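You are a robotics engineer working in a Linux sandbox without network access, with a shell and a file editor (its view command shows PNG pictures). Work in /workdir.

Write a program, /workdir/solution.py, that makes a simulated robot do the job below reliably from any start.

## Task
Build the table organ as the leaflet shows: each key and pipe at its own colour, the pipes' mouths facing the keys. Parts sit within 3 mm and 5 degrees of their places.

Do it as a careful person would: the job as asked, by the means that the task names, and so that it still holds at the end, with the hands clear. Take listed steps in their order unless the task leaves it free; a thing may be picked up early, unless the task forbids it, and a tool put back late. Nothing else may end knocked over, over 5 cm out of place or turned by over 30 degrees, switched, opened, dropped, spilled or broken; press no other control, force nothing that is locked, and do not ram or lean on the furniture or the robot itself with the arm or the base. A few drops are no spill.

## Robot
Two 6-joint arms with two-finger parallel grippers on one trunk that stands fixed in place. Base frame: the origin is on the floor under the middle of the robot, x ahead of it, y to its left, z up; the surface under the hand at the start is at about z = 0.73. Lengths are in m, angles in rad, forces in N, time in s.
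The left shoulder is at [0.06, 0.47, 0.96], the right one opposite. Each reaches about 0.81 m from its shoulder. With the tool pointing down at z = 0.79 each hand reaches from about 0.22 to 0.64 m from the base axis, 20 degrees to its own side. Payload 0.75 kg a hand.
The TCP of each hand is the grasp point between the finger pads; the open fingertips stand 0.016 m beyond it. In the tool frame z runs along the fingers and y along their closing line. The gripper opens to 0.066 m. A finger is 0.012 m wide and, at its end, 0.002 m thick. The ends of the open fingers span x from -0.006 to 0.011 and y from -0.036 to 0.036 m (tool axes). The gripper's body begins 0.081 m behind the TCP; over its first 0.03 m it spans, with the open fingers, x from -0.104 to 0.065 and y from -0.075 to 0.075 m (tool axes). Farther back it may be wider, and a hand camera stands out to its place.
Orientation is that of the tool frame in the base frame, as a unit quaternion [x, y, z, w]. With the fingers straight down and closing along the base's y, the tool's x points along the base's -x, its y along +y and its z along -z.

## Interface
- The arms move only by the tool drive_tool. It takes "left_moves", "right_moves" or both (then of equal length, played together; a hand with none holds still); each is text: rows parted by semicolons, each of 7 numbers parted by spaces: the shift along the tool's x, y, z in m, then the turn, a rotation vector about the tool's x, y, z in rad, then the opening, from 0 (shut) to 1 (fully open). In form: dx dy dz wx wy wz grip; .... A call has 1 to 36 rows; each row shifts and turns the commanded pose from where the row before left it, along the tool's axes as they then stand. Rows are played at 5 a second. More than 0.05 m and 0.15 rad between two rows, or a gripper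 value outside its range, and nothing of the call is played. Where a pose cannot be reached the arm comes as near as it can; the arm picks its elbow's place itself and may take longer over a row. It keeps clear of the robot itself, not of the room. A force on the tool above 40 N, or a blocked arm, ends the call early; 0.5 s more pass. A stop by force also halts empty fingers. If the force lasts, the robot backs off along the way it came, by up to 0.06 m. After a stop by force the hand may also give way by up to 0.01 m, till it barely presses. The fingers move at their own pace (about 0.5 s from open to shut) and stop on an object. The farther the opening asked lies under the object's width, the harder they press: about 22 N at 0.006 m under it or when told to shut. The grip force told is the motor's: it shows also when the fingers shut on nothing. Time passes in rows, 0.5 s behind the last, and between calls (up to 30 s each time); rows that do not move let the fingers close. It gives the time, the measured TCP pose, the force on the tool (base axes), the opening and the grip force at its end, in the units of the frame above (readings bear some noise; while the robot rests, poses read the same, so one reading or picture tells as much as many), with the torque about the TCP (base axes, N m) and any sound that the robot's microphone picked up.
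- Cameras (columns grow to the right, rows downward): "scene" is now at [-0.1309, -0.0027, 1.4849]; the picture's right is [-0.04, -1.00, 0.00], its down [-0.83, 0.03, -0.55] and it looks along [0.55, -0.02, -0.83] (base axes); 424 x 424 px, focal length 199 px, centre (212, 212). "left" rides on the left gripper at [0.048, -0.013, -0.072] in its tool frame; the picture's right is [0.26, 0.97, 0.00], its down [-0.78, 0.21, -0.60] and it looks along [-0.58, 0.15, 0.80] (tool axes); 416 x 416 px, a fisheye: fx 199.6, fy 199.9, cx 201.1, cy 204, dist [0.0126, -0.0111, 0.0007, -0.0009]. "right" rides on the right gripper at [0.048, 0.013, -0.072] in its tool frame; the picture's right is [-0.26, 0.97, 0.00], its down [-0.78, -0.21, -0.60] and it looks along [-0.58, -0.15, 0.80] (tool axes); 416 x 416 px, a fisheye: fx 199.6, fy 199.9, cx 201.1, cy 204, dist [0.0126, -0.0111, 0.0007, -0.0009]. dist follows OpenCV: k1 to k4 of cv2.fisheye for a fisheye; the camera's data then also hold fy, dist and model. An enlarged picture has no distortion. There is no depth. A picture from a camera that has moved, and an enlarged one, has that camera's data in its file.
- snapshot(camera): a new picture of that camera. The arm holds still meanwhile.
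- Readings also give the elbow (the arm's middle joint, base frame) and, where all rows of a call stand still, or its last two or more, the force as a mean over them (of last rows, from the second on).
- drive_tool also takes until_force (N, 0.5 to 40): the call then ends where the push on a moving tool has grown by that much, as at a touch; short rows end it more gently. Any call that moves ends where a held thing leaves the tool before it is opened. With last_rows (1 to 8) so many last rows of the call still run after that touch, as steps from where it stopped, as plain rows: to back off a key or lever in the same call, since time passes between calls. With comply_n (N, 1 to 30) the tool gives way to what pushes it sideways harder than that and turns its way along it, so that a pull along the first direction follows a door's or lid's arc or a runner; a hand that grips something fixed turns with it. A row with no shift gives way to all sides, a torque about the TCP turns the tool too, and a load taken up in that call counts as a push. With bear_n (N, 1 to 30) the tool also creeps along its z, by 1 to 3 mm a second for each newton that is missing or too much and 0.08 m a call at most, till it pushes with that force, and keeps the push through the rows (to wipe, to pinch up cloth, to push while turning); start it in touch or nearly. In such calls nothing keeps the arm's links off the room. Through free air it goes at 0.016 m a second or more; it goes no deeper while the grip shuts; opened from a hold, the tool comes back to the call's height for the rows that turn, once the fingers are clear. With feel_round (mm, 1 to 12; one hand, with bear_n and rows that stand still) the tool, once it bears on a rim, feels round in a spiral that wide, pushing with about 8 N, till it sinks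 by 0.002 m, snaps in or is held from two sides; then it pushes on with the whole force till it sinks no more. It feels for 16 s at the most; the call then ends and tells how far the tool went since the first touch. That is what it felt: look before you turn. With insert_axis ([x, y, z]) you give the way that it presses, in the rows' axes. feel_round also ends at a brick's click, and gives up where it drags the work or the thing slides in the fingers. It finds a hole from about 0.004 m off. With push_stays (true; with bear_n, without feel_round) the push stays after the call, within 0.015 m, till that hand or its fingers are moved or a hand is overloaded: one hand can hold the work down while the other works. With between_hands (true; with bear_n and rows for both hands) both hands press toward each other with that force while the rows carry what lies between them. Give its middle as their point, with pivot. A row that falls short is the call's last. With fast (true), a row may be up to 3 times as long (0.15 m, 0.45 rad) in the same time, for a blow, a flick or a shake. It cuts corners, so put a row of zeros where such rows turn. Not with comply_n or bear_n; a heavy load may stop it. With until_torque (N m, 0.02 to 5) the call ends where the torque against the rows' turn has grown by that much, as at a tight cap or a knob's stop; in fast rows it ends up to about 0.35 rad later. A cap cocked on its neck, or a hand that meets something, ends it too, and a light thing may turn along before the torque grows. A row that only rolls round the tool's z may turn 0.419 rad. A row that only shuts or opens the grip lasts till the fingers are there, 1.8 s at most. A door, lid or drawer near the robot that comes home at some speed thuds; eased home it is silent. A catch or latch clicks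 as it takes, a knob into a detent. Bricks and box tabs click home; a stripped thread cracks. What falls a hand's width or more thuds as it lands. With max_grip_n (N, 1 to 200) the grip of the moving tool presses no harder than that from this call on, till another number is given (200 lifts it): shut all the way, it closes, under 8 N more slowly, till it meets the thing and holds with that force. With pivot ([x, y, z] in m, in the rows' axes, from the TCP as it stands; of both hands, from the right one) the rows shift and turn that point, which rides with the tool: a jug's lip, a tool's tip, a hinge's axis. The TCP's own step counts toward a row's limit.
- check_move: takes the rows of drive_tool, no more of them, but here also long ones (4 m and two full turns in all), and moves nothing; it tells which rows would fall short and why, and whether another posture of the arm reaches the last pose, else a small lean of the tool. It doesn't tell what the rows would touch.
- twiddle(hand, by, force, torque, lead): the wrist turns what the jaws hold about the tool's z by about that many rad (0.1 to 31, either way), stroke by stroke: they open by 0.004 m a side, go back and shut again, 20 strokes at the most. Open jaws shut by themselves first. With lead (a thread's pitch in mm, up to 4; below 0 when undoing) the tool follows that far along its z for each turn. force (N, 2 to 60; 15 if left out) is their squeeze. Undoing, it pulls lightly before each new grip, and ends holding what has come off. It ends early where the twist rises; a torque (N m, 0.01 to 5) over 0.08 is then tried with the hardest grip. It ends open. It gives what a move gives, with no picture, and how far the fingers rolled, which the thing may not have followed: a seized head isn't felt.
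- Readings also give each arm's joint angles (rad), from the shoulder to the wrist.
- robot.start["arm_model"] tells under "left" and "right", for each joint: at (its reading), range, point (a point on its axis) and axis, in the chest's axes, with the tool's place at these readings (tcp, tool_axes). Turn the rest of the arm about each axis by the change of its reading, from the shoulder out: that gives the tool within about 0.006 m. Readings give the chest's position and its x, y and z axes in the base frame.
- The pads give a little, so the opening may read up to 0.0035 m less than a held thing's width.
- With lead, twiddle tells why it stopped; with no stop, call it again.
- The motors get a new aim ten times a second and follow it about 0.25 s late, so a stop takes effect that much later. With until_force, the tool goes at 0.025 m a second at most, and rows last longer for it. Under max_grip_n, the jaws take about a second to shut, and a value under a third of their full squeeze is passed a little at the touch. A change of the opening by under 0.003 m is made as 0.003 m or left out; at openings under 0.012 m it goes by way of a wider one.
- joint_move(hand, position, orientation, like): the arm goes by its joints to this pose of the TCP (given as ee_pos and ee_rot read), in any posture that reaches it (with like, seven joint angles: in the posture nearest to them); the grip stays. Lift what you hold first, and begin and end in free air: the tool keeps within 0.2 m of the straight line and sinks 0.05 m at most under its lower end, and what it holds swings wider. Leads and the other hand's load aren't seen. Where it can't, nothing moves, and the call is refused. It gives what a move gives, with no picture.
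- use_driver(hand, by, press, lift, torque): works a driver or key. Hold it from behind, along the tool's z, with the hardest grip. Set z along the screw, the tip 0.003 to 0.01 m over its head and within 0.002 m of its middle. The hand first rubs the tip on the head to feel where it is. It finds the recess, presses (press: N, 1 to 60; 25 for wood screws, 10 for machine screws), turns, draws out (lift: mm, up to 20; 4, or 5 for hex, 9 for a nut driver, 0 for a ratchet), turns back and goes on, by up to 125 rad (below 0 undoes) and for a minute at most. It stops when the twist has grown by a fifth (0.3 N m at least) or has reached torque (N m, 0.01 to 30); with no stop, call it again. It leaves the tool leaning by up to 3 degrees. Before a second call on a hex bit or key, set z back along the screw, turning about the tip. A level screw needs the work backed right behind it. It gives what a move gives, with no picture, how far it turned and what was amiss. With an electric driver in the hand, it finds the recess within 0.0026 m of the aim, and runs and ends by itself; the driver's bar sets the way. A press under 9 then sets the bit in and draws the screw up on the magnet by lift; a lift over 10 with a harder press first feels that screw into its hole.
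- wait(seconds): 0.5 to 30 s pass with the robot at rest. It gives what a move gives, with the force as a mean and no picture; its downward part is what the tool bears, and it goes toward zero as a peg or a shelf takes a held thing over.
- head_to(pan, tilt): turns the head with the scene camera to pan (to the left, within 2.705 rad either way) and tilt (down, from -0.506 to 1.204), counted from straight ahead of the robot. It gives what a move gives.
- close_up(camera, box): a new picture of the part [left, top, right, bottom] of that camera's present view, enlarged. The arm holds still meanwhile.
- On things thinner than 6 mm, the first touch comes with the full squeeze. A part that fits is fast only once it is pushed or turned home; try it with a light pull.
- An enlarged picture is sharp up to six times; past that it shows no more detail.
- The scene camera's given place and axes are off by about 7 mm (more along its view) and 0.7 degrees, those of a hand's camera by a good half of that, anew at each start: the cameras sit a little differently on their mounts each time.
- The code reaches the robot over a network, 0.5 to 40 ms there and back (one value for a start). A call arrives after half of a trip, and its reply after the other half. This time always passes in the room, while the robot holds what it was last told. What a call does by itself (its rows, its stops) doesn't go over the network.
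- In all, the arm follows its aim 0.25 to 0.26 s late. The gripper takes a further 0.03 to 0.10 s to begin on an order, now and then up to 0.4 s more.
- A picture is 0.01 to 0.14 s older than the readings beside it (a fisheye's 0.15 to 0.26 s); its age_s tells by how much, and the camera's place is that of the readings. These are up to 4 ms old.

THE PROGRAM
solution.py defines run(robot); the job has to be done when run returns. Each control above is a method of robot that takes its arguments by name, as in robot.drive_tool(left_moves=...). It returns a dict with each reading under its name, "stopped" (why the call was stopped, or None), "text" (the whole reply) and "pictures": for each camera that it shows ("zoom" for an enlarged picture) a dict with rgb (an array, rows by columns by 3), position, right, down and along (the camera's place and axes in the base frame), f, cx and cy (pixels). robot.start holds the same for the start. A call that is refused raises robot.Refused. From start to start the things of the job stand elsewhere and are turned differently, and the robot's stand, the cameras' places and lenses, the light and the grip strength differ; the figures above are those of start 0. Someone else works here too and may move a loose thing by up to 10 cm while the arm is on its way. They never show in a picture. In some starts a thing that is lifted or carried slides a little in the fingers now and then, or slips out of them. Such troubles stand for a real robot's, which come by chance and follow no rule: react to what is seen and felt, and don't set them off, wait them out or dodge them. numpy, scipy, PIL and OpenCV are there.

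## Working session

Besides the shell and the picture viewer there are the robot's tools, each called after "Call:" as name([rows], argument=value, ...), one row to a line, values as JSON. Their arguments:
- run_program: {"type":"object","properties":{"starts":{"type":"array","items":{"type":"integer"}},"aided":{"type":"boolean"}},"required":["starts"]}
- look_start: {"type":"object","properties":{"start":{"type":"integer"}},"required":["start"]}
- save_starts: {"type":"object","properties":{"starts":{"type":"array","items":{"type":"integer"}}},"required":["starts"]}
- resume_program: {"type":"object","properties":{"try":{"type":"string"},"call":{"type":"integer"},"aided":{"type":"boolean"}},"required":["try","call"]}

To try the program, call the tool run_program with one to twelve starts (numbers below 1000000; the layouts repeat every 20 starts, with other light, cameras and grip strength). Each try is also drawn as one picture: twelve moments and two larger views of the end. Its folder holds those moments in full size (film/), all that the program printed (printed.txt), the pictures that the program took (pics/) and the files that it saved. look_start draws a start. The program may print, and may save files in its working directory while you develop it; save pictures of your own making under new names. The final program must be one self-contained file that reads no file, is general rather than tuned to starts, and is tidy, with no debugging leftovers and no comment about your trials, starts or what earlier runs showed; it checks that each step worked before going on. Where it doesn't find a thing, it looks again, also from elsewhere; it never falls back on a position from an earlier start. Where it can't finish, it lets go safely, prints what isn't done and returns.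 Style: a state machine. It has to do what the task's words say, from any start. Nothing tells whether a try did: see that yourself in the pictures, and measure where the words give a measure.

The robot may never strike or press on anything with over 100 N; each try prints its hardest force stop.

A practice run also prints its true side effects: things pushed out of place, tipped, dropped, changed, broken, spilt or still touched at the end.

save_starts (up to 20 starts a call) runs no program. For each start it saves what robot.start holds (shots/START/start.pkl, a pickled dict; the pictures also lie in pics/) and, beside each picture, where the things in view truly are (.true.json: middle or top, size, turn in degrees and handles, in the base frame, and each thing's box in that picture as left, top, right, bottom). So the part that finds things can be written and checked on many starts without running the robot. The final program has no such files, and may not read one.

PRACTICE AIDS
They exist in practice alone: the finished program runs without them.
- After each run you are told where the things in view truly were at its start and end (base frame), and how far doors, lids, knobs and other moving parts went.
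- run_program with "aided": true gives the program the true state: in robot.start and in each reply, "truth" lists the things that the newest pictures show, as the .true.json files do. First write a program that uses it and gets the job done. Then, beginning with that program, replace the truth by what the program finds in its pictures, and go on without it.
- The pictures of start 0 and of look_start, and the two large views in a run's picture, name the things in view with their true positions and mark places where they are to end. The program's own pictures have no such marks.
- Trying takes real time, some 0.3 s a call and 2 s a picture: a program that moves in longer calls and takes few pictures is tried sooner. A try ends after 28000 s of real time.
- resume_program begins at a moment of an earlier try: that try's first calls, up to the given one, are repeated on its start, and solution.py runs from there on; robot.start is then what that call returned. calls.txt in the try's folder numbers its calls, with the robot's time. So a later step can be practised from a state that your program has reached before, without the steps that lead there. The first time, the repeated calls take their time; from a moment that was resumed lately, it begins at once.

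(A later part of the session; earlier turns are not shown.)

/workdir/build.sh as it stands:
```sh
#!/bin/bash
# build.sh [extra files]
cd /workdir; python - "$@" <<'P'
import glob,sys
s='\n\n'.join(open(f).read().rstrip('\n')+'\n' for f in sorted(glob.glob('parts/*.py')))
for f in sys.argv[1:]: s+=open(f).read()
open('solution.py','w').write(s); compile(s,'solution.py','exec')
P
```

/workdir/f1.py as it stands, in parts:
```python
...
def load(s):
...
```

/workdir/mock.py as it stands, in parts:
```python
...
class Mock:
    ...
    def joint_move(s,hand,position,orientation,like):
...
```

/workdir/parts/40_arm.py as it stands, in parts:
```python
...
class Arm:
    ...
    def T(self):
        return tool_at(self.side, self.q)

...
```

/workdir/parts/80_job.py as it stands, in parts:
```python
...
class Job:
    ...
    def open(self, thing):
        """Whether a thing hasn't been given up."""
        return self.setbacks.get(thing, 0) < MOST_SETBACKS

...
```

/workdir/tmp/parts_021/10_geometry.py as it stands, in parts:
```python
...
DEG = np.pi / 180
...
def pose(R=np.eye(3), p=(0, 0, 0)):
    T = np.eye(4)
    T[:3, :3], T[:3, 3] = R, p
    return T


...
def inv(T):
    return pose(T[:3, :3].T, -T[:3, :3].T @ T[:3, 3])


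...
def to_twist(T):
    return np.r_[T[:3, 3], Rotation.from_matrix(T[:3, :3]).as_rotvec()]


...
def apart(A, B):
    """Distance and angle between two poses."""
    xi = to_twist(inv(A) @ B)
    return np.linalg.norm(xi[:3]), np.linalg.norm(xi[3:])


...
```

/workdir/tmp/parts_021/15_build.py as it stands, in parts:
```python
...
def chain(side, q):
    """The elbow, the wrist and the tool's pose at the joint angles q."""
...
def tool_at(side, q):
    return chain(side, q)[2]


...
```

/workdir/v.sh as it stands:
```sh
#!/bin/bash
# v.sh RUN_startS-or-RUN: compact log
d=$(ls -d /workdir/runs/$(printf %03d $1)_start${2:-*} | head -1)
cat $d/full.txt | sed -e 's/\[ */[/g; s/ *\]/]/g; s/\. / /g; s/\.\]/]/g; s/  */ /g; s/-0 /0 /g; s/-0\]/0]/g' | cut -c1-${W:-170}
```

```bash
cd /workdir && for s in 47 51 54 59; do echo == $s; W=400 ./v.sh 22 $s | awk '/pipe rack:/{p=1} p' | grep -E "^\[|next|onchest.*pipe [^r]|onchest.*pipe \[|Setback|REFUSED" | grep -v "rack" | sed -E 's/ x\[[^]]*\]//g; s/ q\[[^]]*\]//g; s/ cost/ c/g; s/tip//g; s/right/R/g; s/left/L/g; s/ pipe//; s/ [0-9.]+\/[0-9]+ [0-9.]+\/[0-9]+//; s/next \[[0-9]+\]/>/; s/onchest //' | awk '/^\[/{printf "\n%s",$2" "$3; next} / \| /{printf " swap"; next} {printf " %s",$0}' | cut -c1-330; echo; done
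```

```text
== 47
  > R [-36 0 31] z[0.7 0 -0.7] gap14 c0.87
638s] red:  > L [0 0 151] z[0 0.6 -0.8] gap14 c0.67  714 red [0 0.4 -0.3 0.3 -0.1 0.3] 
680s] orange:  > L [0 -5 178] z[0 1 -0.2] gap5 c2.12  764 orange [-0.1 0.5 -1.1 -0.1 -0.1 -1.5] 
731s] yellow:  > L [0 -4 163] z[0 0.9 -0.4] gap5 c2.09  801 yellow [-0.5 0.3 0.2 0.5 0 -1.2] 
766s] green: swap  > R [0 0 113] z[-0.9 0 -0.4] gap14 c1.35  889 green [-0.1 0.1 0.1 0.1 0.3 -0.4]   896 red [0.2 0.2 0.1 1.1 1.2 0.5] BAD  896 orange [-0.1 0.1 0.2 0 0 -2]   896 yellow [-0.1 0.1 0.1 0.2 0 -1.3]   896 green [0.1 0 0.1 -0.2 0.1 0]   900 red [0.2 0.1 0 1.1 1.5 -0.4] BAD Setback: the red doesn't sit R.
877s] red:  > L [-2 0 194] z[0.9 0 -0.4] gap14 c0.92  957 red [-0.2 -0.2 0.5 0.3 -0.1 1]   963 red [-0.1 0.2 0.3 -0.1 0 0.1]   963 orange [-0.1 0.2 0.2 0 0 -1.7]   963 yellow [-0.1 0.1 0.1 0.1 0 -1.1]   963 green [0.1 0 0.1 -0.1 0.1 0.1] 
929s] teal: swap  REFUSED 999 joint_move it found no way there; nothing moved  > R [-1 0 101] z[-0.8 0 -0.6] gap14 c0.69  1037 teal [0.1 -0.1 -0.7 -0.4 0.2 0.3] 
998s] blue: swap  > R [0 0 90] z[-0.8 0 -0.6] gap14 c0.60  1115 blue [0 -0.1 -0.8 -0.3 0.2 -0.2] 
1074s] purple: swap  > R [1 0 79] z[-0.8 0 -0.6] gap14 c0.63  1191 purple [-0.1 0.1 -0.8 -0.5 0.1 -0.6] 
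1146s] pink: swap  > R [2 0 114] z[-0.6 0 -0.8] gap14 c0.45  1271 pink [-0.1 0 0 -0.3 0 0.6]   1278 red [-0.1 0.1 0.2 -0.1 -0.1 0]   1278 orange [-0.1 0.2 0.2 0 0 -1.9]   1278 yellow [-0.1 0.1 0.2 0.2 0 -1.4]   1278 green [0.1 0 0 -0.2 0 -0.1]   1278 teal [0 0.1 0.1 0.1 0 0.4]   1278 blue [0 0 0 0.1 0.1 -0.1]   1278 purple [0 0.

== 51
 swap  > L [72 0 31] z[-0.7 0 -0.7] gap14 c1.44
842s] red:  > L [0 -1 192] z[0 0.6 -0.8] gap14 c0.61  906 red [0 0.5 -1.2 0.2 -0.3 -0.8] 
885s] orange:  > L [0 -5 178] z[0 1 -0.2] gap5 c2.13  962 orange [0.2 0.5 -1.2 0.2 -0.3 -2.6] 
937s] yellow:  > L [0 -4 162] z[0 0.9 -0.4] gap5 c4.88  REFUSED 984 joint_move it found no way there; nothing moved  1010 yellow [-0.5 0.6 -0.8 0.4 -0.1 -2.8] 
982s] green: swap swap  > L [0 -5 155] z[0 0.9 -0.4] gap5 c1.76  1116 green [-0.4 0.2 0 0.1 -0.4 -0.4]   1123 red [0.1 0.1 0 -0.1 0.1 0.2]   1123 orange [0.1 0.3 0.2 0.1 0.2 -1.9]   1123 yellow [-0.1 0.1 0.1 0.2 0 -1.2]   1123 green [0 0 0 -0.2 0.1 -0.7] 
1099s] teal:  > L [0 -4 121] z[0 0.8 -0.6] gap5 c1.97  1179 teal [-0.5 0 0 0.2 -0.1 -0.2] 
1150s] blue: swap swap  > L [0 -5 132] z[0 0.9 -0.4] gap9 c1.69  1281 blue [-0.4 0.3 0 0.3 -0.2 0.1] 
1252s] purple: swap  > R [0 -1 80] z[0 0.9 -0.4] gap5 c2.17  REFUSED 1333 joint_move it found no way there; nothing moved  1353 purple [0 0.3 -0.2 0.1 0.1 -0.4] 
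1330s] pink: swap  > R [-1 0 74] z[-0.9 0 -0.4] gap14 c0.97  REFUSED 1410 joint_move it found no way there; nothing moved  1435 pink [0 0.2 0.6 -0.4 -0.2 -0.4]   1441 red [-0.1 0.2 0.2 -0.1 0.1 0.1]   1441 orange [-0.1 0.2 0.2 0.1 0.1 -2]   1441 yellow [-0.1 0.2 0.2 0.3 0 -1.2]   1441 green [-0.1 0 -0.1 1.1 -1.3 0.5] BAD  1441 t
1438s] green:  > L [0 -4 157] z[0 1 -0.2] gap5 c2.27  1504 green [3.5 0.3 -0.5 0.5 -0.4 -0.7] BAD  1511 green [0 0.1 0 0 0.2 -0.5]   1512 red [-0.1 0.2 0.1 -0.1 0.2 0.2]   1512 orange [-0.1 0.2 0.2 0.1 0.2 -2]   1512 yellow [-0.1 0.2 0.2 0.2 0.1 -1.1]   1512 green [0 0.1 0 0 0.2 -0.4]   1512 teal [-0.1 0.2 0.1 0 0.1 -0.2]   1512

== 54
  > R [-1 0 29] z[-0.5 0 -0.9] gap14 c0.81
986s] red: swap  > R [0 0 153] z[-0.9 0 -0.4] gap14 c1.14  1068 red [-0.2 -0.1 -1 0 -0.1 -0.7] 
1060s] orange: swap  > R [0 0 137] z[-0.9 0 -0.4] gap14 c0.94  1149 orange [-0.1 0 -0.6 -0.1 -0.1 0.2] 
1144s] yellow: swap  > R [-1 0 120] z[-0.8 0 -0.6] gap14 c0.75  REFUSED 1207 joint_move it found no way there; nothing moved  REFUSED 1209 joint_move it found no way there; nothing moved  1234 yellow [-0.1 0.2 -0.4 -0.3 -0.1 -0.2] 
1232s] green:  > L [0 0 112] z[-0.6 0 -0.8] gap14 c0.91  1297 green [0.1 0.2 0.1 -0.2 0 2.3]   1304 red [0 0 0.2 0.1 -0.6 0.6]   1304 orange [0.1 0.2 0.3 0.2 -0.6 1.4]   1304 yellow [0 0.2 0.2 -0.1 -0.3 0.7]   1304 green [0 0.5 0.4 0.1 -0.8 -0.3] 
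1294s] teal:  > L [0 0 141] z[-0.6 0 -0.8] gap14 c0.56  1358 teal [-0.1 0 -0.2 -0.4 -0.2 -0.7] 
1342s] blue:  > L [-1 0 108] z[-0.3 0 -0.9] gap14 c0.46  1399 blue [0 0.2 0.1 -0.7 0 0.9] 
1378s] purple:  > L [0 0 118] z[-0.3 0 -0.9] gap14 c0.34  1447 purple [-0.1 0.2 -0.2 -0.7 0 0.6] 
1420s] pink:  > L [-1 0 113] z[-0.3 0 -0.9] gap14 c0.33  1491 pink [0 0.2 0 -0.6 0.1 0.6]   1497 red [0 -0.1 0.2 0.1 -0.7 0.8]   1497 orange [0.1 0.2 0.4 0.1 -0.7 1.5]   1497 yellow [0 0.2 0.2 -0.1 -0.5 0.9]   1497 green [0.1 0.5 0.5 -0.1 -0.7 0.4]   1497 teal [0.1 0.1 0.5 0.1 -0.7 0.5]   1497 blue [0.1 0.4 0.5 -0.1 -0.8 -0.4]  

== 59
  > R [-36 0 31] z[0.7 0 -0.7] gap14 c0.95
734s] red:  > L [0 0 192] z[0 0.6 -0.8] gap14 c0.58  795 red [0.1 0.2 0.3 0.1 0.2 0.2] 
777s] orange:  > L [1 0 176] z[0.6 0 -0.8] gap14 c1.74 Setback: the L arm finds no free way.  > L [1 0 176] z[0.6 0 -0.8] gap14 c2.49  841 orange [-0.2 0 -0.2 -0.3 -1.9 0.4] BAD  848 orange [-0.1 0.1 0.1 -0.3 -1.9 1.4] BAD Setback: the orange doesn't sit R.
830s] orange:  > L [-1 0 155] z[0.6 0 -0.8] gap14 c1.56  905 orange [0 0 0.3 0 0 0.5] 
875s] yellow:  > L [0 0 160] z[0.6 0 -0.8] gap14 c2.16  949 yellow [0 0 0 0 0.1 0.2] 
913s] green: swap  > R [0 0 115] z[-0.9 0 -0.4] gap14 c1.48  1021 green [-0.1 0.2 0.1 0 0.1 -0.4]   1027 red [0.1 0.1 0.1 0 0 3.9]   1027 orange [-0.1 0.2 0.2 0 -0.1 -0.4]   1027 yellow [0 0.3 0.3 0.1 0.1 0.1]   1027 green [0 0.1 0.1 0 0.2 0] 
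990s] teal: swap  > R [0 0 101] z[-0.9 0 -0.4] gap14 c1.07  1097 teal [-0.1 0.1 0 -0.4 -0.3 -0.6] 
1056s] blue:  > L [0 -5 111] z[0 0.9 -0.4] gap9 c1.79  1153 blue [-0.6 0.2 0.7 0.1 -0.1 -0.9] 
1118s] purple: swap  > R [1 0 79] z[-0.8 0 -0.6] gap14 c0.61  1242 purple [-0.2 0.3 0.9 -0.3 -0.3 0] 
1194s] pink: swap  REFUSED 1270 joint_move it found no way there; nothing moved  > R [0 0 114] z[-0.6 0 -0.8] gap14 c0.48  1324 pink [0 0 0.1 -0.2 -0.9 0.4]   1330 red [0.1 0.2 0.1 0 0 4]   1330 orange [-0.1 0.3 0.3 0 0 -0.4]   1330 yellow [0 0.2 0.2 0.1 0.2 0.2]   1330 green [0.2 0.2 0.2 -0.1 0.2 0.2]   1330 teal [0.1 0.1 0.1 0
```

```bash
cd /workdir && python show.py 22.44 1079,1083,1104,1195,1204,1205 3; sed -n '1200,1222p' runs/022_start44/calls.txt | tr '\n' ';'; python - <<'E'
import pickle,numpy as np
np.set_printoptions(precision=2,suppress=True,linewidth=200)
L=pickle.load(open('/workdir/runs/022_start44/log.pkl','rb'))
for m in L['moves']:
    if m[5]>=1185: print(m[5],m[0],m[1],m[3],np.round(m[6]))
E
```

```text
1200 1140.2 s close_up;1201 1141.0 s snapshot;1202 1145.6 s drive_tool;1203 1146.6 s wait;1204 1146.6 s close_up;1205 1146.7 s snapshot;1206 1150.0 s drive_tool;1207 1154.0 s joint_move;1208 1155.0 s wait;1209 1156.8 s joint_move;1210 1157.8 s wait;1211 1160.0 s joint_move;1212 1161.0 s wait;1213 1163.1 s joint_move;1214 1164.2 s wait;1215 1166.4 s joint_move;1216 1167.4 s wait;1217 1169.2 s joint_move;1218 1176.8 s drive_tool;1185 right [-0.16 -0.52  1.8   0.72  1.31 -0.56] [-0.66 -0.37  1.74 -0.01  1.76 -0.61] [-3.  2. -4.]
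1186 right [-0.66 -0.37  1.73 -0.02  1.76 -0.62] [-0.66 -0.37  1.74 -0.01  1.76 -0.61] [-3.  3. -4.]
1187 left [ 1.28  0.27  2.08 -1.97  0.89 -1.86] [ 1.39 -0.03  1.86 -1.41  0.92 -2.59] [ 0. -0. -4.]
1188 left [ 1.39 -0.06  1.84 -1.41  0.92 -2.6 ] [ 1.02  0.06  1.42 -0.58  1.05 -2.06] [-4.  6. -4.]
1189 left [ 1.02  0.06  1.39 -0.59  1.05 -2.05] [ 0.66  0.18  0.97  0.22  1.19 -1.51] [-0. -0. -4.]
1190 left [ 0.65  0.15  0.95  0.23  1.19 -1.5 ] [ 0.29  0.26  0.5   1.03  1.33 -0.96] [ -9.   3. -11.]
1191 left [ 0.28  0.24  0.5   1.04  1.33 -0.96] [ 0.32  0.36  0.6   0.97  1.31 -0.25] [ 3. -1.  3.]
1192 left [ 0.33  0.35  0.6   0.97  1.31 -0.24] [0.36 0.46 0.7  0.91 1.29 0.48] [-4.  2. -2.]
1193 left [0.36 0.45 0.7  0.91 1.29 0.48] [0.42 0.69 0.89 0.79 1.25 1.91] [15. -6.  4.]
1194 left [0.43 0.66 0.9  0.8  1.25 1.92] [0.42 0.69 0.89 0.79 1.25 1.91] [14. -5.  3.]
1197 left [0.43 0.66 0.9  0.8  1.25 1.92] [0.43 0.67 0.92 0.83 1.24 1.91] [13. -6.  2.]
1198 left [0.43 0.63 0.92 0.84 1.24 1.9 ] [0.43 0.67 0.94 0.84 1.22 1.89] [ 2. -1.  2.]
1199 left [0.43 0.67 0.94 0.85 1.22 1.89] [0.43 0.67 0.94 0.84 1.22 1.89] [ 3. -1.  3.]
1202 left [0.43 0.67 0.94 0.85 1.22 1.89] [0.43 0.67 1.03 0.92 1.13 1.8 ] [ 5. -3. 19.]
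1203 left [0.43 0.69 1.06 0.9  1.13 1.76] [0.43 0.67 1.03 0.92 1.13 1.8 ] [ 5. -3. 18.]
1206 left [0.43 0.69 1.06 0.9  1.13 1.76] [0.43 0.67 0.88 0.85 1.23 1.94] [-12.   5.  -3.]
1207 left [0.42 0.65 0.87 0.86 1.23 1.94] [0.15 0.81 0.04 0.73 0.95 0.74] [ 7. -1.  7.]
1208 left [0.17 0.42 0.83 1.11 0.56 0.22] [0.15 0.82 0.12 0.73 0.95 0.74] [29. -9. 26.]
1209 left [0.17 0.42 0.83 1.11 0.56 0.22] [0.1  0.82 0.15 0.76 1.06 0.75] [25. -6. 17.]
1210 left [0.1  0.54 0.52 0.9  0.87 0.53] [0.1  0.82 0.15 0.76 1.06 0.75] [25. -7. 18.]
1211 left [0.1  0.54 0.52 0.9  0.87 0.53] [-0.14  0.92  0.15  0.64  1.53 -0.02] [29.  4. 18.]
1212 left [-0.14  0.58  0.71  0.68  1.19 -0.24] [-0.14  0.93  0.15  0.64  1.53 -0.02] [30.  4. 18.]
1213 left [-0.14  0.58  0.71  0.68  1.19 -0.24] [0.18 0.93 0.15 0.22 1.92 0.68] [30. -6. 17.]
1214 left [0.19 0.51 0.82 0.2  1.47 0.65] [0.18 0.93 0.15 0.22 1.92 0.68] [29. -7. 16.]
1215 left [0.19 0.51 0.82 0.2  1.47 0.65] [0.33 0.94 0.15 0.7  1.5  0.46] [ 28. -10.  18.]
1216 left [0.33 0.6  0.7  0.78 1.18 0.22] [0.33 0.94 0.15 0.7  1.5  0.46] [ 28. -10.  17.]
1217 left [0.33 0.6  0.7  0.78 1.18 0.22] [0.24 0.92 0.15 0.75 1.66 0.51] [29. -6. 11.]
1218 left [0.24 0.68 0.41 0.76 1.51 0.37] [0.24 1.03 0.15 0.76 1.71 0.51] [ 7. -2.  4.]
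```

View /workdir/tmp/show.png

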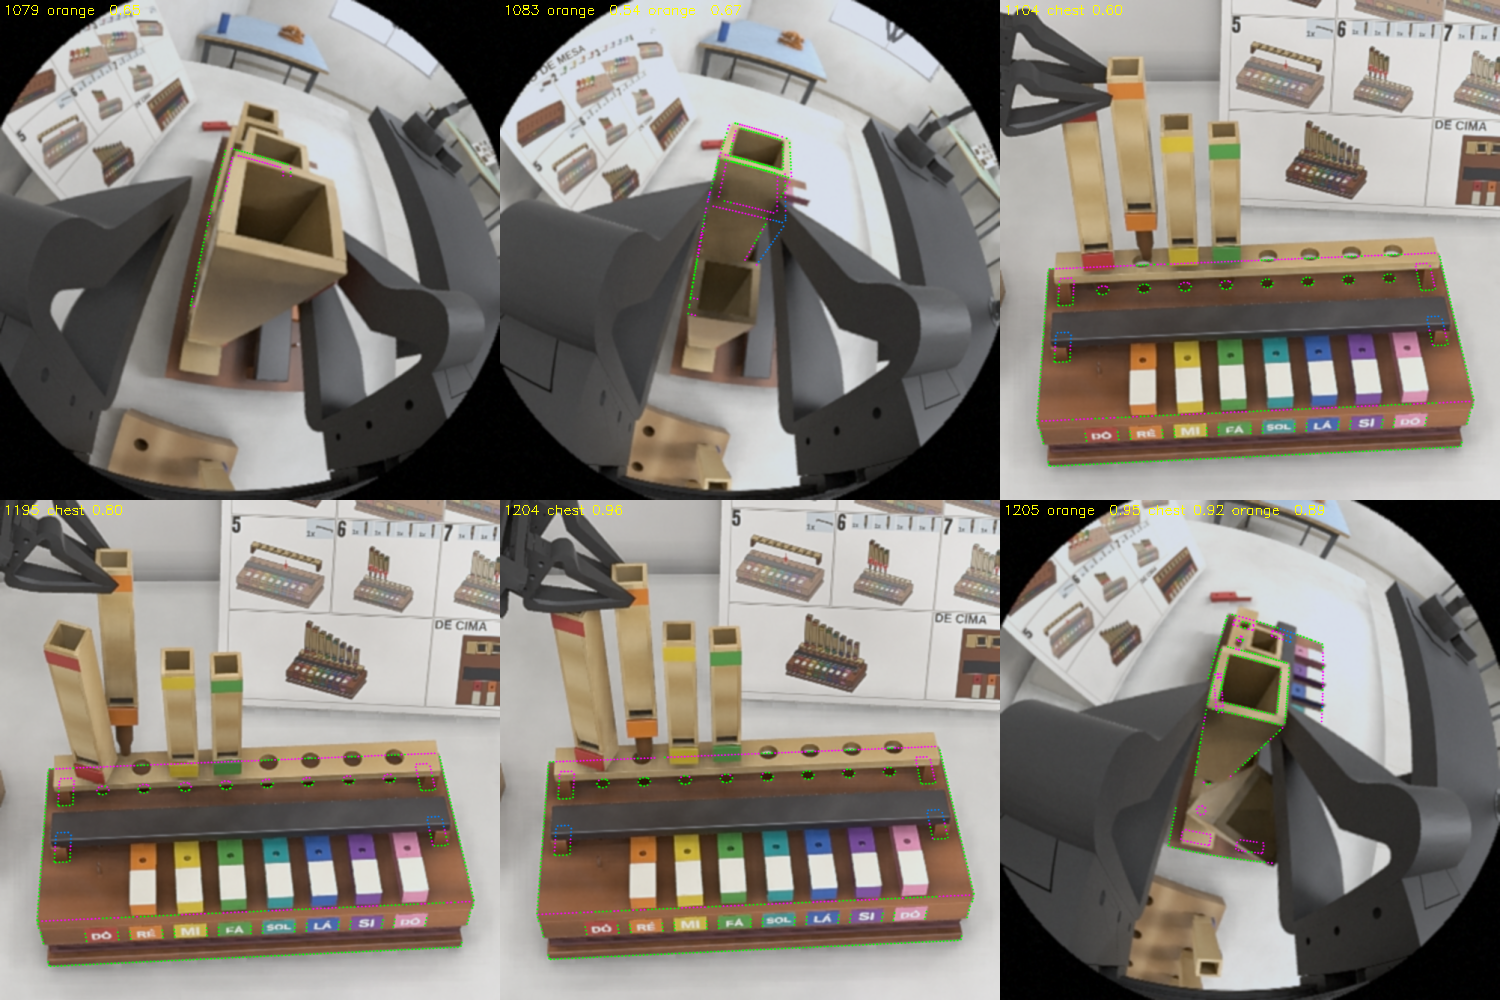

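View /workdir/runs/022_start44/film.png

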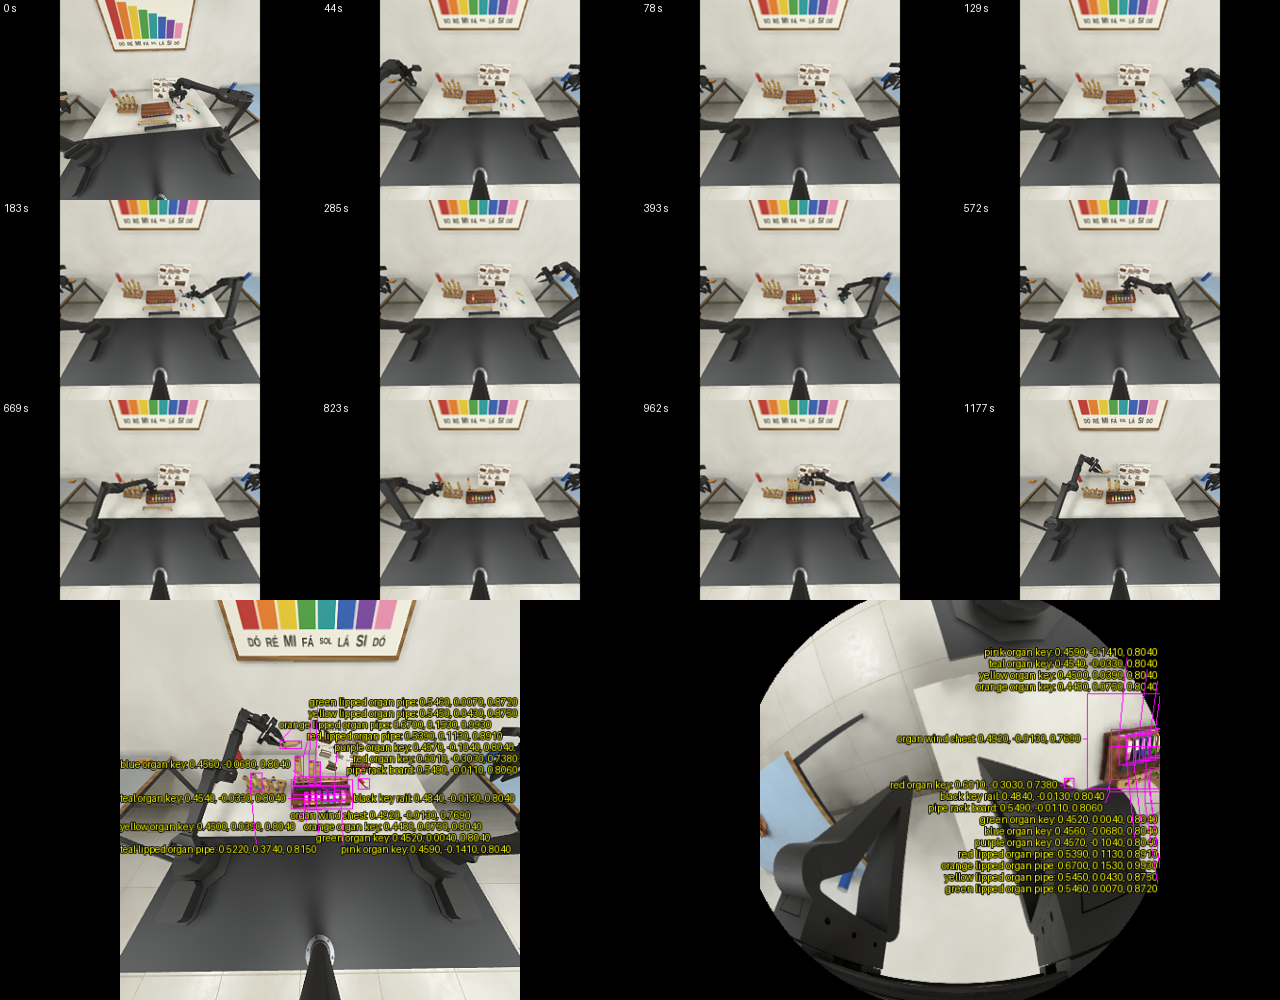

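```bash
cd /workdir && python - <<'E'
import pickle,numpy as np,glob
s=pickle.load(open('shots/0/start.pkl','rb'))
for j in s['arm_model']['left']['joints'] if 'joints' in s['arm_model']['left'] else s['arm_model']['left']: print(j)
for f in sorted(glob.glob('runs/02*/log.pkl')):
    M=pickle.load(open(f,'rb'))['moves']; print(f[5:16],'min elbow %.2f'%min(m[3][2] for m in M),end='; ')
E
```

```text
at
range
point
axis
slides
tcp
tool_axes
021_start29 min elbow 0.44; 021_start30 min elbow 0.57; 021_start38 min elbow 0.41; 022_start44 min elbow 0.04; 022_start46 min elbow 0.36; 022_start47 min elbow 0.59; 022_start51 min elbow 0.41; 022_start54 min elbow 0.50; 022_start59 min elbow 0.42; 
```

```bash
cd /workdir && python - <<'E'
import pickle,numpy as np,glob
s=pickle.load(open('shots/0/start.pkl','rb')); print(s['arm_model']['left']['range'])
E
cat > dev/x1.py <<'E'

def run(robot):
    np.set_printoptions(precision=2,suppress=True)
    def jm(q,like=True,side='left'):
        q=np.array(q); T=tool_at(side,q); k=dict(like=np.insert(q,2,0).tolist()) if like else {}
        try: r=robot.joint_move(hand=side,position=T[:3,3].tolist(),orientation=Rotation.from_matrix(T[:3,:3]).as_quat().tolist(),**k)
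        except robot.Refused as e: print('refused',e); return
        print(q,'->',np.array(r[side+'_joint angles']),r['t'],r['stopped'],'|',r['text'].split('\n')[0][:150]); return r
    jm([0.3,0.2,1.3,0.5,1.3,1.5]); jm([0.42,0.45,0.87,0.86,1.23,1.94]); jm([0.42,0.65,0.87,0.86,1.23,1.94])
    r=jm([0.17,0.42,0.83,1.11,0.56,0.22]); print(r['text'][:600])
    jm([0.1,0.54,0.52,0.9,0.87,0.53]); jm([0.1,0.3,1.2,0.9,0.87,0.53]); jm([0.1,0.0,1.7,0.9,0.87,0.53])
E
./build.sh dev/x1.py
```

```text
[[-3.05433, 3.05433], [-1.81514, 1.22173], [0.0, 0.0], [0.03491, 3.10669], [-3.05433, 3.05433], [-1.8326, 2.19911], [-3.05433, 3.05433]]
```

Call:
run_program(starts=[44])

```text
start 44: the program ran to its end; ended at 10 s after 7 calls; force stops 0; side effects: none; picture: runs/023_start44/film.png
truly, at the start (base frame, m): organ wind chest middle [0.491, -0.014, 0.769], turned -87.0 degrees; black key rail middle [0.263, -0.049, 0.748], turned -88.0 degrees; pipe rack board middle [0.326, 0.024, 0.75], turned -92.0 degrees; red organ key middle [0.601, -0.303, 0.738], turned -62.0 degrees; orange organ key middle [0.354, -0.395, 0.738], turned -96.0 degrees; yellow organ key middle [0.562, -0.482, 0.738], turned -30.0 degrees; green organ key middle [0.363, -0.254, 0.738], turned -96.0 degrees; teal organ key middle [0.441, -0.523, 0.738], turned 109.0 degrees; blue organ key middle [0.517, -0.33, 0.738], turned -12.0 degrees; purple organ key middle [0.361, -0.312, 0.738], turned -82.0 degrees; pink organ key middle [0.483, -0.229, 0.738], turned 76.0 degrees; red lipped organ pipe middle [0.586, 0.307, 0.841], turned -89.0 degrees; orange lipped organ pipe middle [0.6, 0.423, 0.833], turned -111.0 degrees; yellow lipped organ pipe middle [0.58, 0.25,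 0.825], turned -92.0 degrees; green lipped organ pipe middle [0.593, 0.365, 0.821], turned -77.0 degrees; teal lipped organ pipe middle [0.522, 0.374, 0.815], turned -103.0 degrees
truly, at the end (base frame, m): organ wind chest middle [0.491, -0.014, 0.769], turned -87.0 degrees; black key rail middle [0.263, -0.049, 0.748], turned -88.0 degrees; pipe rack board middle [0.326, 0.024, 0.75], turned -92.0 degrees; red organ key middle [0.601, -0.303, 0.738], turned -62.0 degrees; orange organ key middle [0.354, -0.395, 0.738], turned -96.0 degrees; yellow organ key middle [0.562, -0.482, 0.738], turned -30.0 degrees; green organ key middle [0.363, -0.254, 0.738], turned -96.0 degrees; teal organ key middle [0.441, -0.523, 0.738], turned 109.0 degrees; blue organ key middle [0.517, -0.33, 0.738], turned -12.0 degrees; purple organ key middle [0.361, -0.312, 0.738], turned -82.0 degrees; pink organ key middle [0.483, -0.229, 0.738], turned 76.0 degrees; red lipped organ pipe middle [0.586, 0.307, 0.841], turned -89.0 degrees; orange lipped organ pipe middle [0.6, 0.423, 0.833], turned -111.0 degrees; yellow lipped organ pipe middle [0.58, 0.25, 0.825], turned -92.0 degrees; green lipped organ pipe middle [0.593, 0.365, 0.821], turned -77.0 degrees; teal lipped organ pipe middle [0.522, 0.374, 0.815], turned -103.0 degrees
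[0.3 0.2 1.3 0.5 1.3 1.5] -> [0.3  0.21 0.   1.31 0.49 1.3  1.5 ] 2.4 None | t: 2.4
[0.42 0.45 0.87 0.86 1.23 1.94] -> [0.42 0.46 0.   0.89 0.85 1.23 1.93] 3.5 None | t: 3.5
[0.42 0.65 0.87 0.86 1.23 1.94] -> [0.42 0.65 0.   0.88 0.86 1.23 1.93] 4.5 None | t: 4.5
[0.17 0.42 0.83 1.11 0.56 0.22] -> [0.17 0.46 0.   0.84 1.1  0.56 0.22] 6.4 None | t: 6.4
t: 6.4
left_ee_pos: [0.6849, 0.2659, 1.2833]
left_ee_rot: [-0.206, 0.677, -0.579, 0.404]
left_contact_force: [8.8, -0.7, 1.2]
left_ft_torque: [0.1, 0.05, -0.09]
left_gripper_width: 0.0661
left_grasp_force: 0.0
left_joint angles: [0.171, 0.457, 0.0, 0.84, 1.105, 0.562, 0.22]
left_elbow: [0.243, 0.4382, 1.2031]
right_ee_pos: [0.3656, -0.2013, 1.0157]
right_ee_rot: [-0.002, 1.0, -0.004, -0.005]
right_contact_force: [2.8, 1.0, 1.1]
right_ft_torque: [-0.11, 0.09, -0.04]
right_gripper_width: 0.0661
right_grasp_force: 0.1
right_joint angles: [0.721, 0.176, 0.0, 1.494, 0.0, 1.485, 0.716]
right_elbow: 
[0.1  0.54 0.52 0.9  0.87 0.53] -> [0.1  0.56 0.   0.52 0.9  0.87 0.53] 7.5 None | t: 7.5
[0.1  0.3  1.2  0.9  0.87 0.53] -> [0.1  0.34 0.   1.2  0.9  0.87 0.53] 8.9 None | t: 8.9
[0.1  0.   1.7  0.9  0.87 0.53] -> [0.1  0.03 0.   1.7  0.89 0.87 0.53] 10.2 None | t: 10.2
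```

```bash
cd /workdir && cat > t20.py <<'E'
exec(open('lib.py').read())
M=[m for m in pickle.load(open('runs/022_start44/log.pkl','rb'))['moves'] if m[5]>=1206]
for a,b in zip(M,M[1:]):
    A,B=tool_at('left',b[1]),tool_at('left',a[3]); print(a[5],A[:3,3].round(3),B[:3,3].round(3),(to_twist(inv(A)@B)[3:]/DEG).round(0), chain('left',b[1])[1].round(2),chain('left',a[3])[1].round(2))
E
python t20.py; grep -c . runs/022_start44/calls.txt; head -3 runs/022_start44/calls.txt; ls runs/022_start44
```

```text
1206 [0.55  0.092 1.058] [0.549 0.091 1.045] [-1. -1. -1.] [0.54 0.25 1.18] [0.54 0.25 1.17]
1207 [0.672 0.27  1.314] [0.69  0.265 1.304] [-5.  6. -2.] [0.51 0.39 1.3 ] [0.54 0.4  1.32]
1208 [0.672 0.27  1.314] [0.703 0.262 1.271] [-9.  7. -4.] [0.51 0.39 1.3 ] [0.56 0.39 1.3 ]
1209 [0.67  0.285 1.313] [0.702 0.283 1.245] [-8.  3. -5.] [0.52 0.42 1.33] [0.56 0.42 1.29]
1210 [0.67  0.285 1.313] [0.702 0.283 1.245] [-8.  3. -5.] [0.52 0.42 1.33] [0.56 0.42 1.29]
1211 [0.683 0.438 1.145] [0.694 0.44  1.1  ] [ 0.  9. -5.] [0.56 0.54 1.26] [0.59 0.55 1.24]
1212 [0.683 0.438 1.145] [0.695 0.44  1.099] [ 0.  9. -5.] [0.56 0.54 1.26] [0.59 0.55 1.24]
1213 [0.597 0.324 1.078] [0.61  0.326 1.042] [-6.  9.  1.] [0.54 0.38 1.26] [0.59 0.37 1.24]
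1214 [0.597 0.324 1.078] [0.61  0.326 1.042] [-6.  9.  1.] [0.54 0.38 1.26] [0.59 0.37 1.24]
1215 [0.6   0.145 1.146] [0.61  0.144 1.097] [-5.  8. -5.] [0.54 0.3  1.25] [0.57 0.29 1.23]
1216 [0.6   0.145 1.146] [0.61  0.143 1.096] [-5.  8. -5.] [0.54 0.3  1.25] [0.57 0.29 1.23]
1217 [0.589 0.199 1.17 ] [0.603 0.197 1.104] [-3.  6. -7.] [0.55 0.35 1.29] [0.58 0.34 1.24]
1218
1 1.9 s head_to
2 2.9 s wait
3 2.9 s snapshot
calls.txt
film
film.png
full.txt
log.pkl
pics
printed.txt
solution.py
```

```bash
cd /workdir && cat > t21.py <<'E'
exec(open('lib.py').read())
rows=[]
for d in sorted(glob.glob('runs/02[12]*')):
    M=pickle.load(open(d+'/log.pkl','rb'))['moves']; C=[l.split() for l in open(d+'/calls.txt')]; t={int(c[0]):(float(c[1]),c[-1]) for c in C}
    ref=[int(l.split()[1]) for l in open(d+'/full.txt') if 'REFUSED' in l]
    for m in M:
        n=m[5]
        if t[n][1]=='joint_move' and n>1 and t[n-1][1] in('joint_move','wait','drive_tool'):
            A,B=tool_at(m[0],m[2]),tool_at(m[0],m[3]); rows.append((d[5:],n,m[0],m[4],t[n][0]-t[n-1][0],t[n-1][1],m[2],m[3],*apart(A,B),n in ref))
R=[r for r in rows if r[5]=='joint_move']; print(len(rows),len(R))
import numpy as np
F=np.array([[1,np.abs(r[7]-r[6])[:3].max(),np.abs(r[7]-r[6])[3:].max(),r[8],r[9]] for r in R]); y=np.array([r[4] for r in R])
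for k in range(6):
    print(k,np.percentile(y[(F[:,1:3].max(1)>k*.3)&(F[:,1:3].max(1)<k*.3+.3)],[5,50,95,99,100]).round(1))
np.set_printoptions(precision=2)
for r in R:
    if r[4]>1.9+np.abs(r[7]-r[6]).max(): print(r[0],r[1],r[2][0],r[3],'%.1fs'%r[4],r[6],r[7])
print('refused (state before, half step after)')
for r in rows:
    if r[10]: print(r[0],r[1],r[2][0],r[3],r[6],r[7],tool_at(r[2],r[6])[:3,3],tool_at(r[2],r[7])[:3,3])
E
python t21.py
```

```text
3455 3319
0 [0.7 0.8 1.  1.1 1.5]
1 [1.1 1.3 1.4 1.4 2.1]
2 [1.3 1.5 1.7 2.  5.8]
3 [1.4 1.5 1.9 2.1 2.5]
4 [1.6 1.7 2.2 2.5 3.8]
5 [1.8 2.  2.4 3.  3.1]
021_start30 277 r True 3.8s [ 1.06  0.86  1.   -0.14  0.99 -2.68] [ 0.5   0.65  1.16 -0.33  0.89 -1.44]
022_start46 394 l True 5.8s [ 0.93  0.35  1.66 -0.55  0.45 -0.82] [ 0.46  0.24  1.83 -0.98  0.12 -0.16]
022_start51 1230 r True 2.9s [ 0.86  0.6   1.81  2.44  0.72 -0.  ] [0.54 0.47 2.12 1.92 1.19 0.86]
refused (state before, half step after)
021_start29 700 l False [ 0.12 -0.62  0.91 -0.14  0.86  0.71] [-0.17 -0.95  0.93 -0.04  0.69  0.54] [0.2  0.47 1.61] [-0.03  0.46  1.64]
021_start29 983 l True [ 0.97  0.71  0.76 -0.22  1.45 -0.61] [ 1.11  0.74  0.67 -0.41  1.53 -1.28] [0.43 0.01 0.99] [ 0.39 -0.01  1.01]
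021_start29 1215 r True [ 0.87  0.64  0.8  -0.62  0.98 -0.74] [ 0.69  0.58  0.76 -0.41  1.03 -0.18] [ 0.56 -0.03  1.09] [ 0.6  -0.11  1.12]
021_start29 1296 r True [ 0.92  0.48  1.19  2.29 -0.17  0.5 ] [0.78 0.53 1.16 2.04 0.16 0.74] [0.5  0.06 1.13] [0.54 0.04 1.15]
021_start29 1379 r True [ 0.66  0.35  0.75 -0.47  0.9  -1.4 ] [ 0.58  0.49  0.75 -0.06  1.   -0.64] [ 0.58 -0.16  1.29] [ 0.59 -0.13  1.17]
021_start29 1381 r True [0.51 0.62 0.75 0.34 1.08 0.13] [0.43 0.76 0.76 0.74 1.17 0.89] [ 0.59 -0.11  1.08] [ 0.58 -0.09  1.02]
021_start30 258 r True [0.72 0.66 1.34 0.33 1.03 1.24] [0.91 0.71 1.33 0.26 0.94 1.84] [ 0.42 -0.08  0.85] [ 0.36 -0.02  0.82]
021_start30 259 r True [0.91 0.71 1.33 0.26 0.94 1.84] [1.01 0.74 1.32 0.23 0.9  2.14] [ 0.36 -0.02  0.82] [0.32 0.01 0.81]
021_start30 260 r True [1.01 0.74 1.32 0.23 0.9  2.14] [1.03 0.75 1.32 0.22 0.88 2.22] [0.32 0.01 0.81] [0.31 0.02 0.8 ]
021_start30 265 r True [0.98 0.72 1.29 0.01 0.66 2.34] [1.04 0.77 1.25 0.08 0.78 2.46] [0.39 0.04 0.84] [0.35 0.04 0.82]
021_start30 275 r True [ 0.6   0.63  1.07 -0.11  1.   -2.52] [ 0.91  0.78  1.03 -0.13  0.99 -2.62] [ 0.57 -0.14  0.95] [0.45 0.   0.87]
021_start30 276 r True [ 0.91  0.78  1.03 -0.13  0.99 -2.62] [ 1.06  0.86  1.   -0.14  0.99 -2.68] [0.45 0.   0.87] [0.38 0.05 0.83]
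021_start30 277 r True [ 1.06  0.86  1.   -0.14  0.99 -2.68] [ 0.5   0.65  1.16 -0.33  0.89 -1.44] [0.38 0.05 0.83] [ 0.62 -0.22  0.92]
021_start30 291 l False [ 1.9  -0.73  1.9  -1.11  1.04  2.15] [ 1.99 -1.01  1.9  -0.98  1.03  2.06] [0.13 0.19 1.31] [0.13 0.27 1.35]
021_start30 292 l False [ 1.99 -1.01  1.9  -0.98  1.03  2.06] [ 2.03 -1.14  1.9  -0.91  1.04  2.01] [0.13 0.27 1.35] [0.13 0.32 1.36]
021_start38 1145 l True [ 0.63  0.27  1.71 -0.7   0.21 -0.16] [ 0.63  0.13  1.94 -1.12 -0.2  -0.01] [0.54 0.15 1.01] [0.47 0.12 1.02]
021_start38 1164 l True [ 0.48 -0.2   2.29 -1.68 -0.76  0.21] [ 0.49 -0.13  2.19 -1.26 -0.46 -0.23] [0.33 0.17 1.03] [0.43 0.18 1.06]
021_start38 1166 l True [ 0.49 -0.06  2.08 -0.83 -0.17 -0.68] [ 0.5   0.01  1.97 -0.41  0.18 -1.11] [0.49 0.21 1.07] [0.51 0.24 1.03]
022_start44 660 r True [0.88 0.71 1.02 0.83 0.5  1.41] [0.99 0.7  1.08 1.12 0.15 1.04] [0.45 0.12 1.01] [0.44 0.15 1.04]
022_start44 1157 r True [ 0.81  0.19  2.04  0.82 -0.16  0.96] [0.81 0.19 1.93 1.21 0.18 0.55] [ 0.44 -0.11  0.96] [ 0.4  -0.06  0.97]
022_start44 1191 l True [ 0.29  0.26  0.5   1.03  1.33 -0.96] [ 0.32  0.36  0.6   0.97  1.31 -0.25] [0.44 0.18 1.42] [0.5  0.16 1.33]
022_start46 127 r True [0.86 0.46 1.58 1.06 0.16 0.32] [ 0.97  0.38  1.74  1.31 -0.21  0.38] [0.45 0.02 0.96] [0.43 0.   0.97]
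022_start46 363 r True [0.69 0.46 1.73 0.48 0.15 1.24] [ 0.83  0.45  1.77  0.56 -0.18  1.55] [ 0.5  -0.09  0.89] [ 0.48 -0.04  0.93]
022_start46 395 l True [ 0.46  0.24  1.83 -0.98  0.12 -0.16] [ 0.23  0.18  1.91 -1.2  -0.17  0.18] [0.57 0.24 0.99] [0.59 0.31 1.  ]
022_start47 208 r True [ 0.79  0.41  1.88  1.71 -0.5  -0.09] [ 0.86  0.48  1.69  1.3  -0.17  0.17] [ 0.5  -0.17  0.89] [ 0.48 -0.03  0.92]
022_start51 591 r True [ 0.54  0.24  2.29  1.53 -0.45 -0.98] [ 0.63  0.32  2.07  1.19 -0.15 -0.63] [ 0.45 -0.34  0.84] [ 0.48 -0.2   0.87]
022_start51 1333 r True [0.71 0.67 0.77 0.65 1.61 2.28] [0.65 0.62 0.84 0.41 1.55 1.47] [ 0.4  -0.03  1.04] [ 0.45 -0.08  1.02]
022_start51 1410 r True [ 0.63  0.37  1.78  0.32 -0.14  2.18] [0.55 0.48 1.54 0.52 0.24 2.06] [ 0.55 -0.12  0.97] [ 0.58 -0.13  0.95]
022_start54 231 l True [ 1.15  0.52  1.76  0.26 -0.69  1.71] [ 1.22  0.51  1.72 -0.05 -0.44  1.  ] [ 0.34 -0.09  0.99] [ 0.27 -0.12  0.96]
022_start54 233 l True [ 1.28  0.51  1.68 -0.39 -0.18  0.31] [ 1.32  0.51  1.66 -0.56  0.12 -0.05] [ 0.22 -0.13  0.93] [ 0.22 -0.11  0.9 ]
022_start54 235 l True [ 1.34  0.5   1.64 -0.66  0.16 -0.46] [ 1.38  0.5   1.62 -0.83  0.33 -0.8 ] [ 0.21 -0.11  0.9 ] [ 0.22 -0.1   0.9 ]
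022_start54 266 r True [0.48 0.63 1.44 1.2  1.16 0.7 ] [ 0.54  0.67  1.16  0.95  1.02 -0.14] [ 0.45 -0.07  0.93] [ 0.5  -0.04  0.96]
022_start54 1207 r True [ 0.9   0.56  1.77 -0.3  -0.65  1.8 ] [ 0.94  0.59  1.61 -0.41 -0.26  1.24] [0.42 0.04 0.95] [0.43 0.06 0.92]
022_start54 1209 r True [ 0.97  0.62  1.45 -0.5   0.15  0.64] [ 1.01  0.65  1.29 -0.59  0.45  0.06] [0.44 0.06 0.91] [0.45 0.06 0.92]
022_start59 236 r True [0.57 0.35 1.85 1.02 0.5  0.38] [0.74 0.33 1.81 1.35 0.15 0.44] [ 0.45 -0.12  0.9 ] [ 0.46 -0.06  0.95]
022_start59 1270 l True [0.54 0.14 2.17 0.63 0.19 1.44] [ 0.82  0.1   2.22  0.43 -0.25  1.61] [0.43 0.22 0.89] [0.4  0.13 0.95]
```

```bash
cd /workdir && cat > v2.sh <<'E'
#!/bin/bash
# v2.sh RUN START: terse log
W=400 /workdir/v.sh $1 $2 | grep -vE "^ [0-9]+ \[|onchest.*[0-9] $" | sed -E 's/ q\[[^]]*\]//g; s/ cost/ c/g; s/tip//g; s/right \[/R[/g; s/left \[/L[/g; s/; the commanded pose.*//; s/ x\[[^]]* (-?)[0-9.]+\]/ x\1/g; s/gap/g/g; s/joint_move it found.*//; s/ off \[.*//' | cut -c1-${W:-130}
E
chmod +x v2.sh; ./v2.sh 22 46 | head -75
```

```text
 nofit 16 pink pipe 0.47 42
 nofit 16 pink pipe 0.44 40
 nofit 16 green pipe 0.36 29
 nofit 16 green pipe 0.41 32
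 nofit 16 red pipe 0.31 42
 nofit 16 red pipe 0.32 44
 nofit 16 green pipe 0.36 29
 nofit 16 green pipe 0.41 32
 nofit 16 red pipe 0.31 42
 nofit 16 red pipe 0.32 44
survey [16] missing ['purple pipe', 'teal pipe', 'orange pipe'] chest [482.98 31.06] -92.8
calibrated [68] [array([7., 5., -13., -28., 28., -2]), array([18., -1., 4., -53., 3., 74])] [array([0.2, -2.3, -3.3, -0.1, 0.1, 2.
 nofit 71 teal key 0.43 30
 nofit 71 pink pipe 0.46 41
 nofit 71 pink pipe 0.44 39
 nofit 71 green pipe 0.35 36
 nofit 71 orange pipe 0.42 38
survey [71] missing ['purple pipe', 'teal pipe', 'orange pipe'] chest [476.08 19.7] -92.4
looked [94] missing ['purple pipe', 'teal pipe', 'orange pipe']
[98 118s] red key: R[0 10 6] z[0 -0.2 -1] x g16 c0.06
 closed [120] w18.8
 next [123] R[0 10 5] z[0 -0.2 -1] x g14 c0.61 | L[0 -32 9] z[0 0.9 -0.4] x- g14 c0.00
 REFUSED 127 
 closed [146] w19.0
 next [154] L[0 -32 8] z[0 0.9 -0.4] x- g9 c1.88
 nofit 170 red key 0.41 31
Setback: the red key isn't in the hand as it should be.
 next [175] L[0 -31 8] z[0 0.9 -0.4] x- g14 c2.49
Setback: the red key isn't in the hand as it should be.
 next [194] L[0 -31 8] z[0 0.9 -0.4] x- g14 c3.25
 nofit 198 red key 0.40 24
Setback: the red key isn't in the hand as it should be.
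 next [212] L[0 -31 8] z[0 0.9 -0.4] x- g14 c0.54 | R[0 32 9] z[0 -0.9 -0.4] x- g14 c0.00
 closed [237] w18.8
 next [245] R[0 31 10] z[0 -0.9 -0.4] x- g14 c0.32 | L[0 -14 5] z[0 0 -1] x g14 c0.00
 closed [266] w18.8
 next [273] L[0 -13 4] z[0 0 -1] x g9 c0.34
[307 310s] orange key: R[0 32 6] z[0 -0.2 -1] x g16 c0.17
 closed [325] w18.8
Setback: the orange key has left the hand.
 STOPPED 330 joint_move stopped (right hand): the held thing left the tool
Setback: the right arm was stopped: stopped (right hand): the held thing left the tool
 found 338 orange key [441 -405 730] [-93 0 0] 0.96
 nofit 338 orange pipe 0.34 38
 nofit 338 orange pipe 0.42 38
 nofit 338 orange pipe 0.34 38
 nofit 338 orange pipe 0.42 38
survey [338] missing ['purple pipe', 'teal pipe', 'orange pipe'] chest [476.63 19.66] -92.6
[341 341s] orange key: R[0 10 6] z[0 -0.2 -1] x g16 c0.06
 closed [356] w18.8
 nofit 359 orange key 0.47 74
 nofit 359 orange key 0.45 72
 next [359] R[0 10 5] z[0 -0.2 -1] x g14 c0.67 | L[0 -32 9] z[0 0.8 -0.6] x- g14 c0.00
 REFUSED 363 
 nofit 367 orange key 0.47 74
 nofit 367 orange key 0.45 72
 nofit 373 orange key 0.37 23
 TWIN 380 orange key [180 0 0] ['0.78/47', '0.93/56', '0.80/48', '0.92/55']
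 closed [385] w19.2
 next [393] 
Setback: the orange key can't be taken to its place as it is held.
 REFUSED 395 
 set down [403] [475.22 533.37 780.74]
 nofit 411 orange pipe 0.32 37
 nofit 411 orange pipe 0.34 42
 nofit 411 orange pipe 0.32 37
 nofit 411 orange pipe 0.34 42
survey [411] missing ['orange key', 'purple pipe', 'teal pipe', 'orange pipe'] chest [476.64 19.65] -92.6
looked [434] missing ['orange key', 'purple pipe', 'teal pipe', 'orange pipe']
Setback: the orange key isn't to be seen.
 nofit 443 orange pipe 0.31 42
 nofit 443 orange pipe 0.32 35
 nofit 443 orange pipe 0.34 40
 nofit 443 orange pipe 0.41 37
 nofit 443 orange pipe 0.31 42
```

```bash
cd /workdir && python show.py 22.46 359,170,380 3 && cp tmp/show.png tmp/a.png && python show.py 22.44 495,97 3 && cp tmp/show.png tmp/b.png && python show.py 21.38 423 3 && python - <<'E'
import cv2,numpy as np
a,b,c=[cv2.imread('/workdir/tmp/%s.png'%n) for n in('a','b','show')]
b[:,1000:1500]=c[:,:500]; cv2.imwrite('/workdir/tmp/show.png',np.vstack([a,b]))
E
```

```text
(no output)
```

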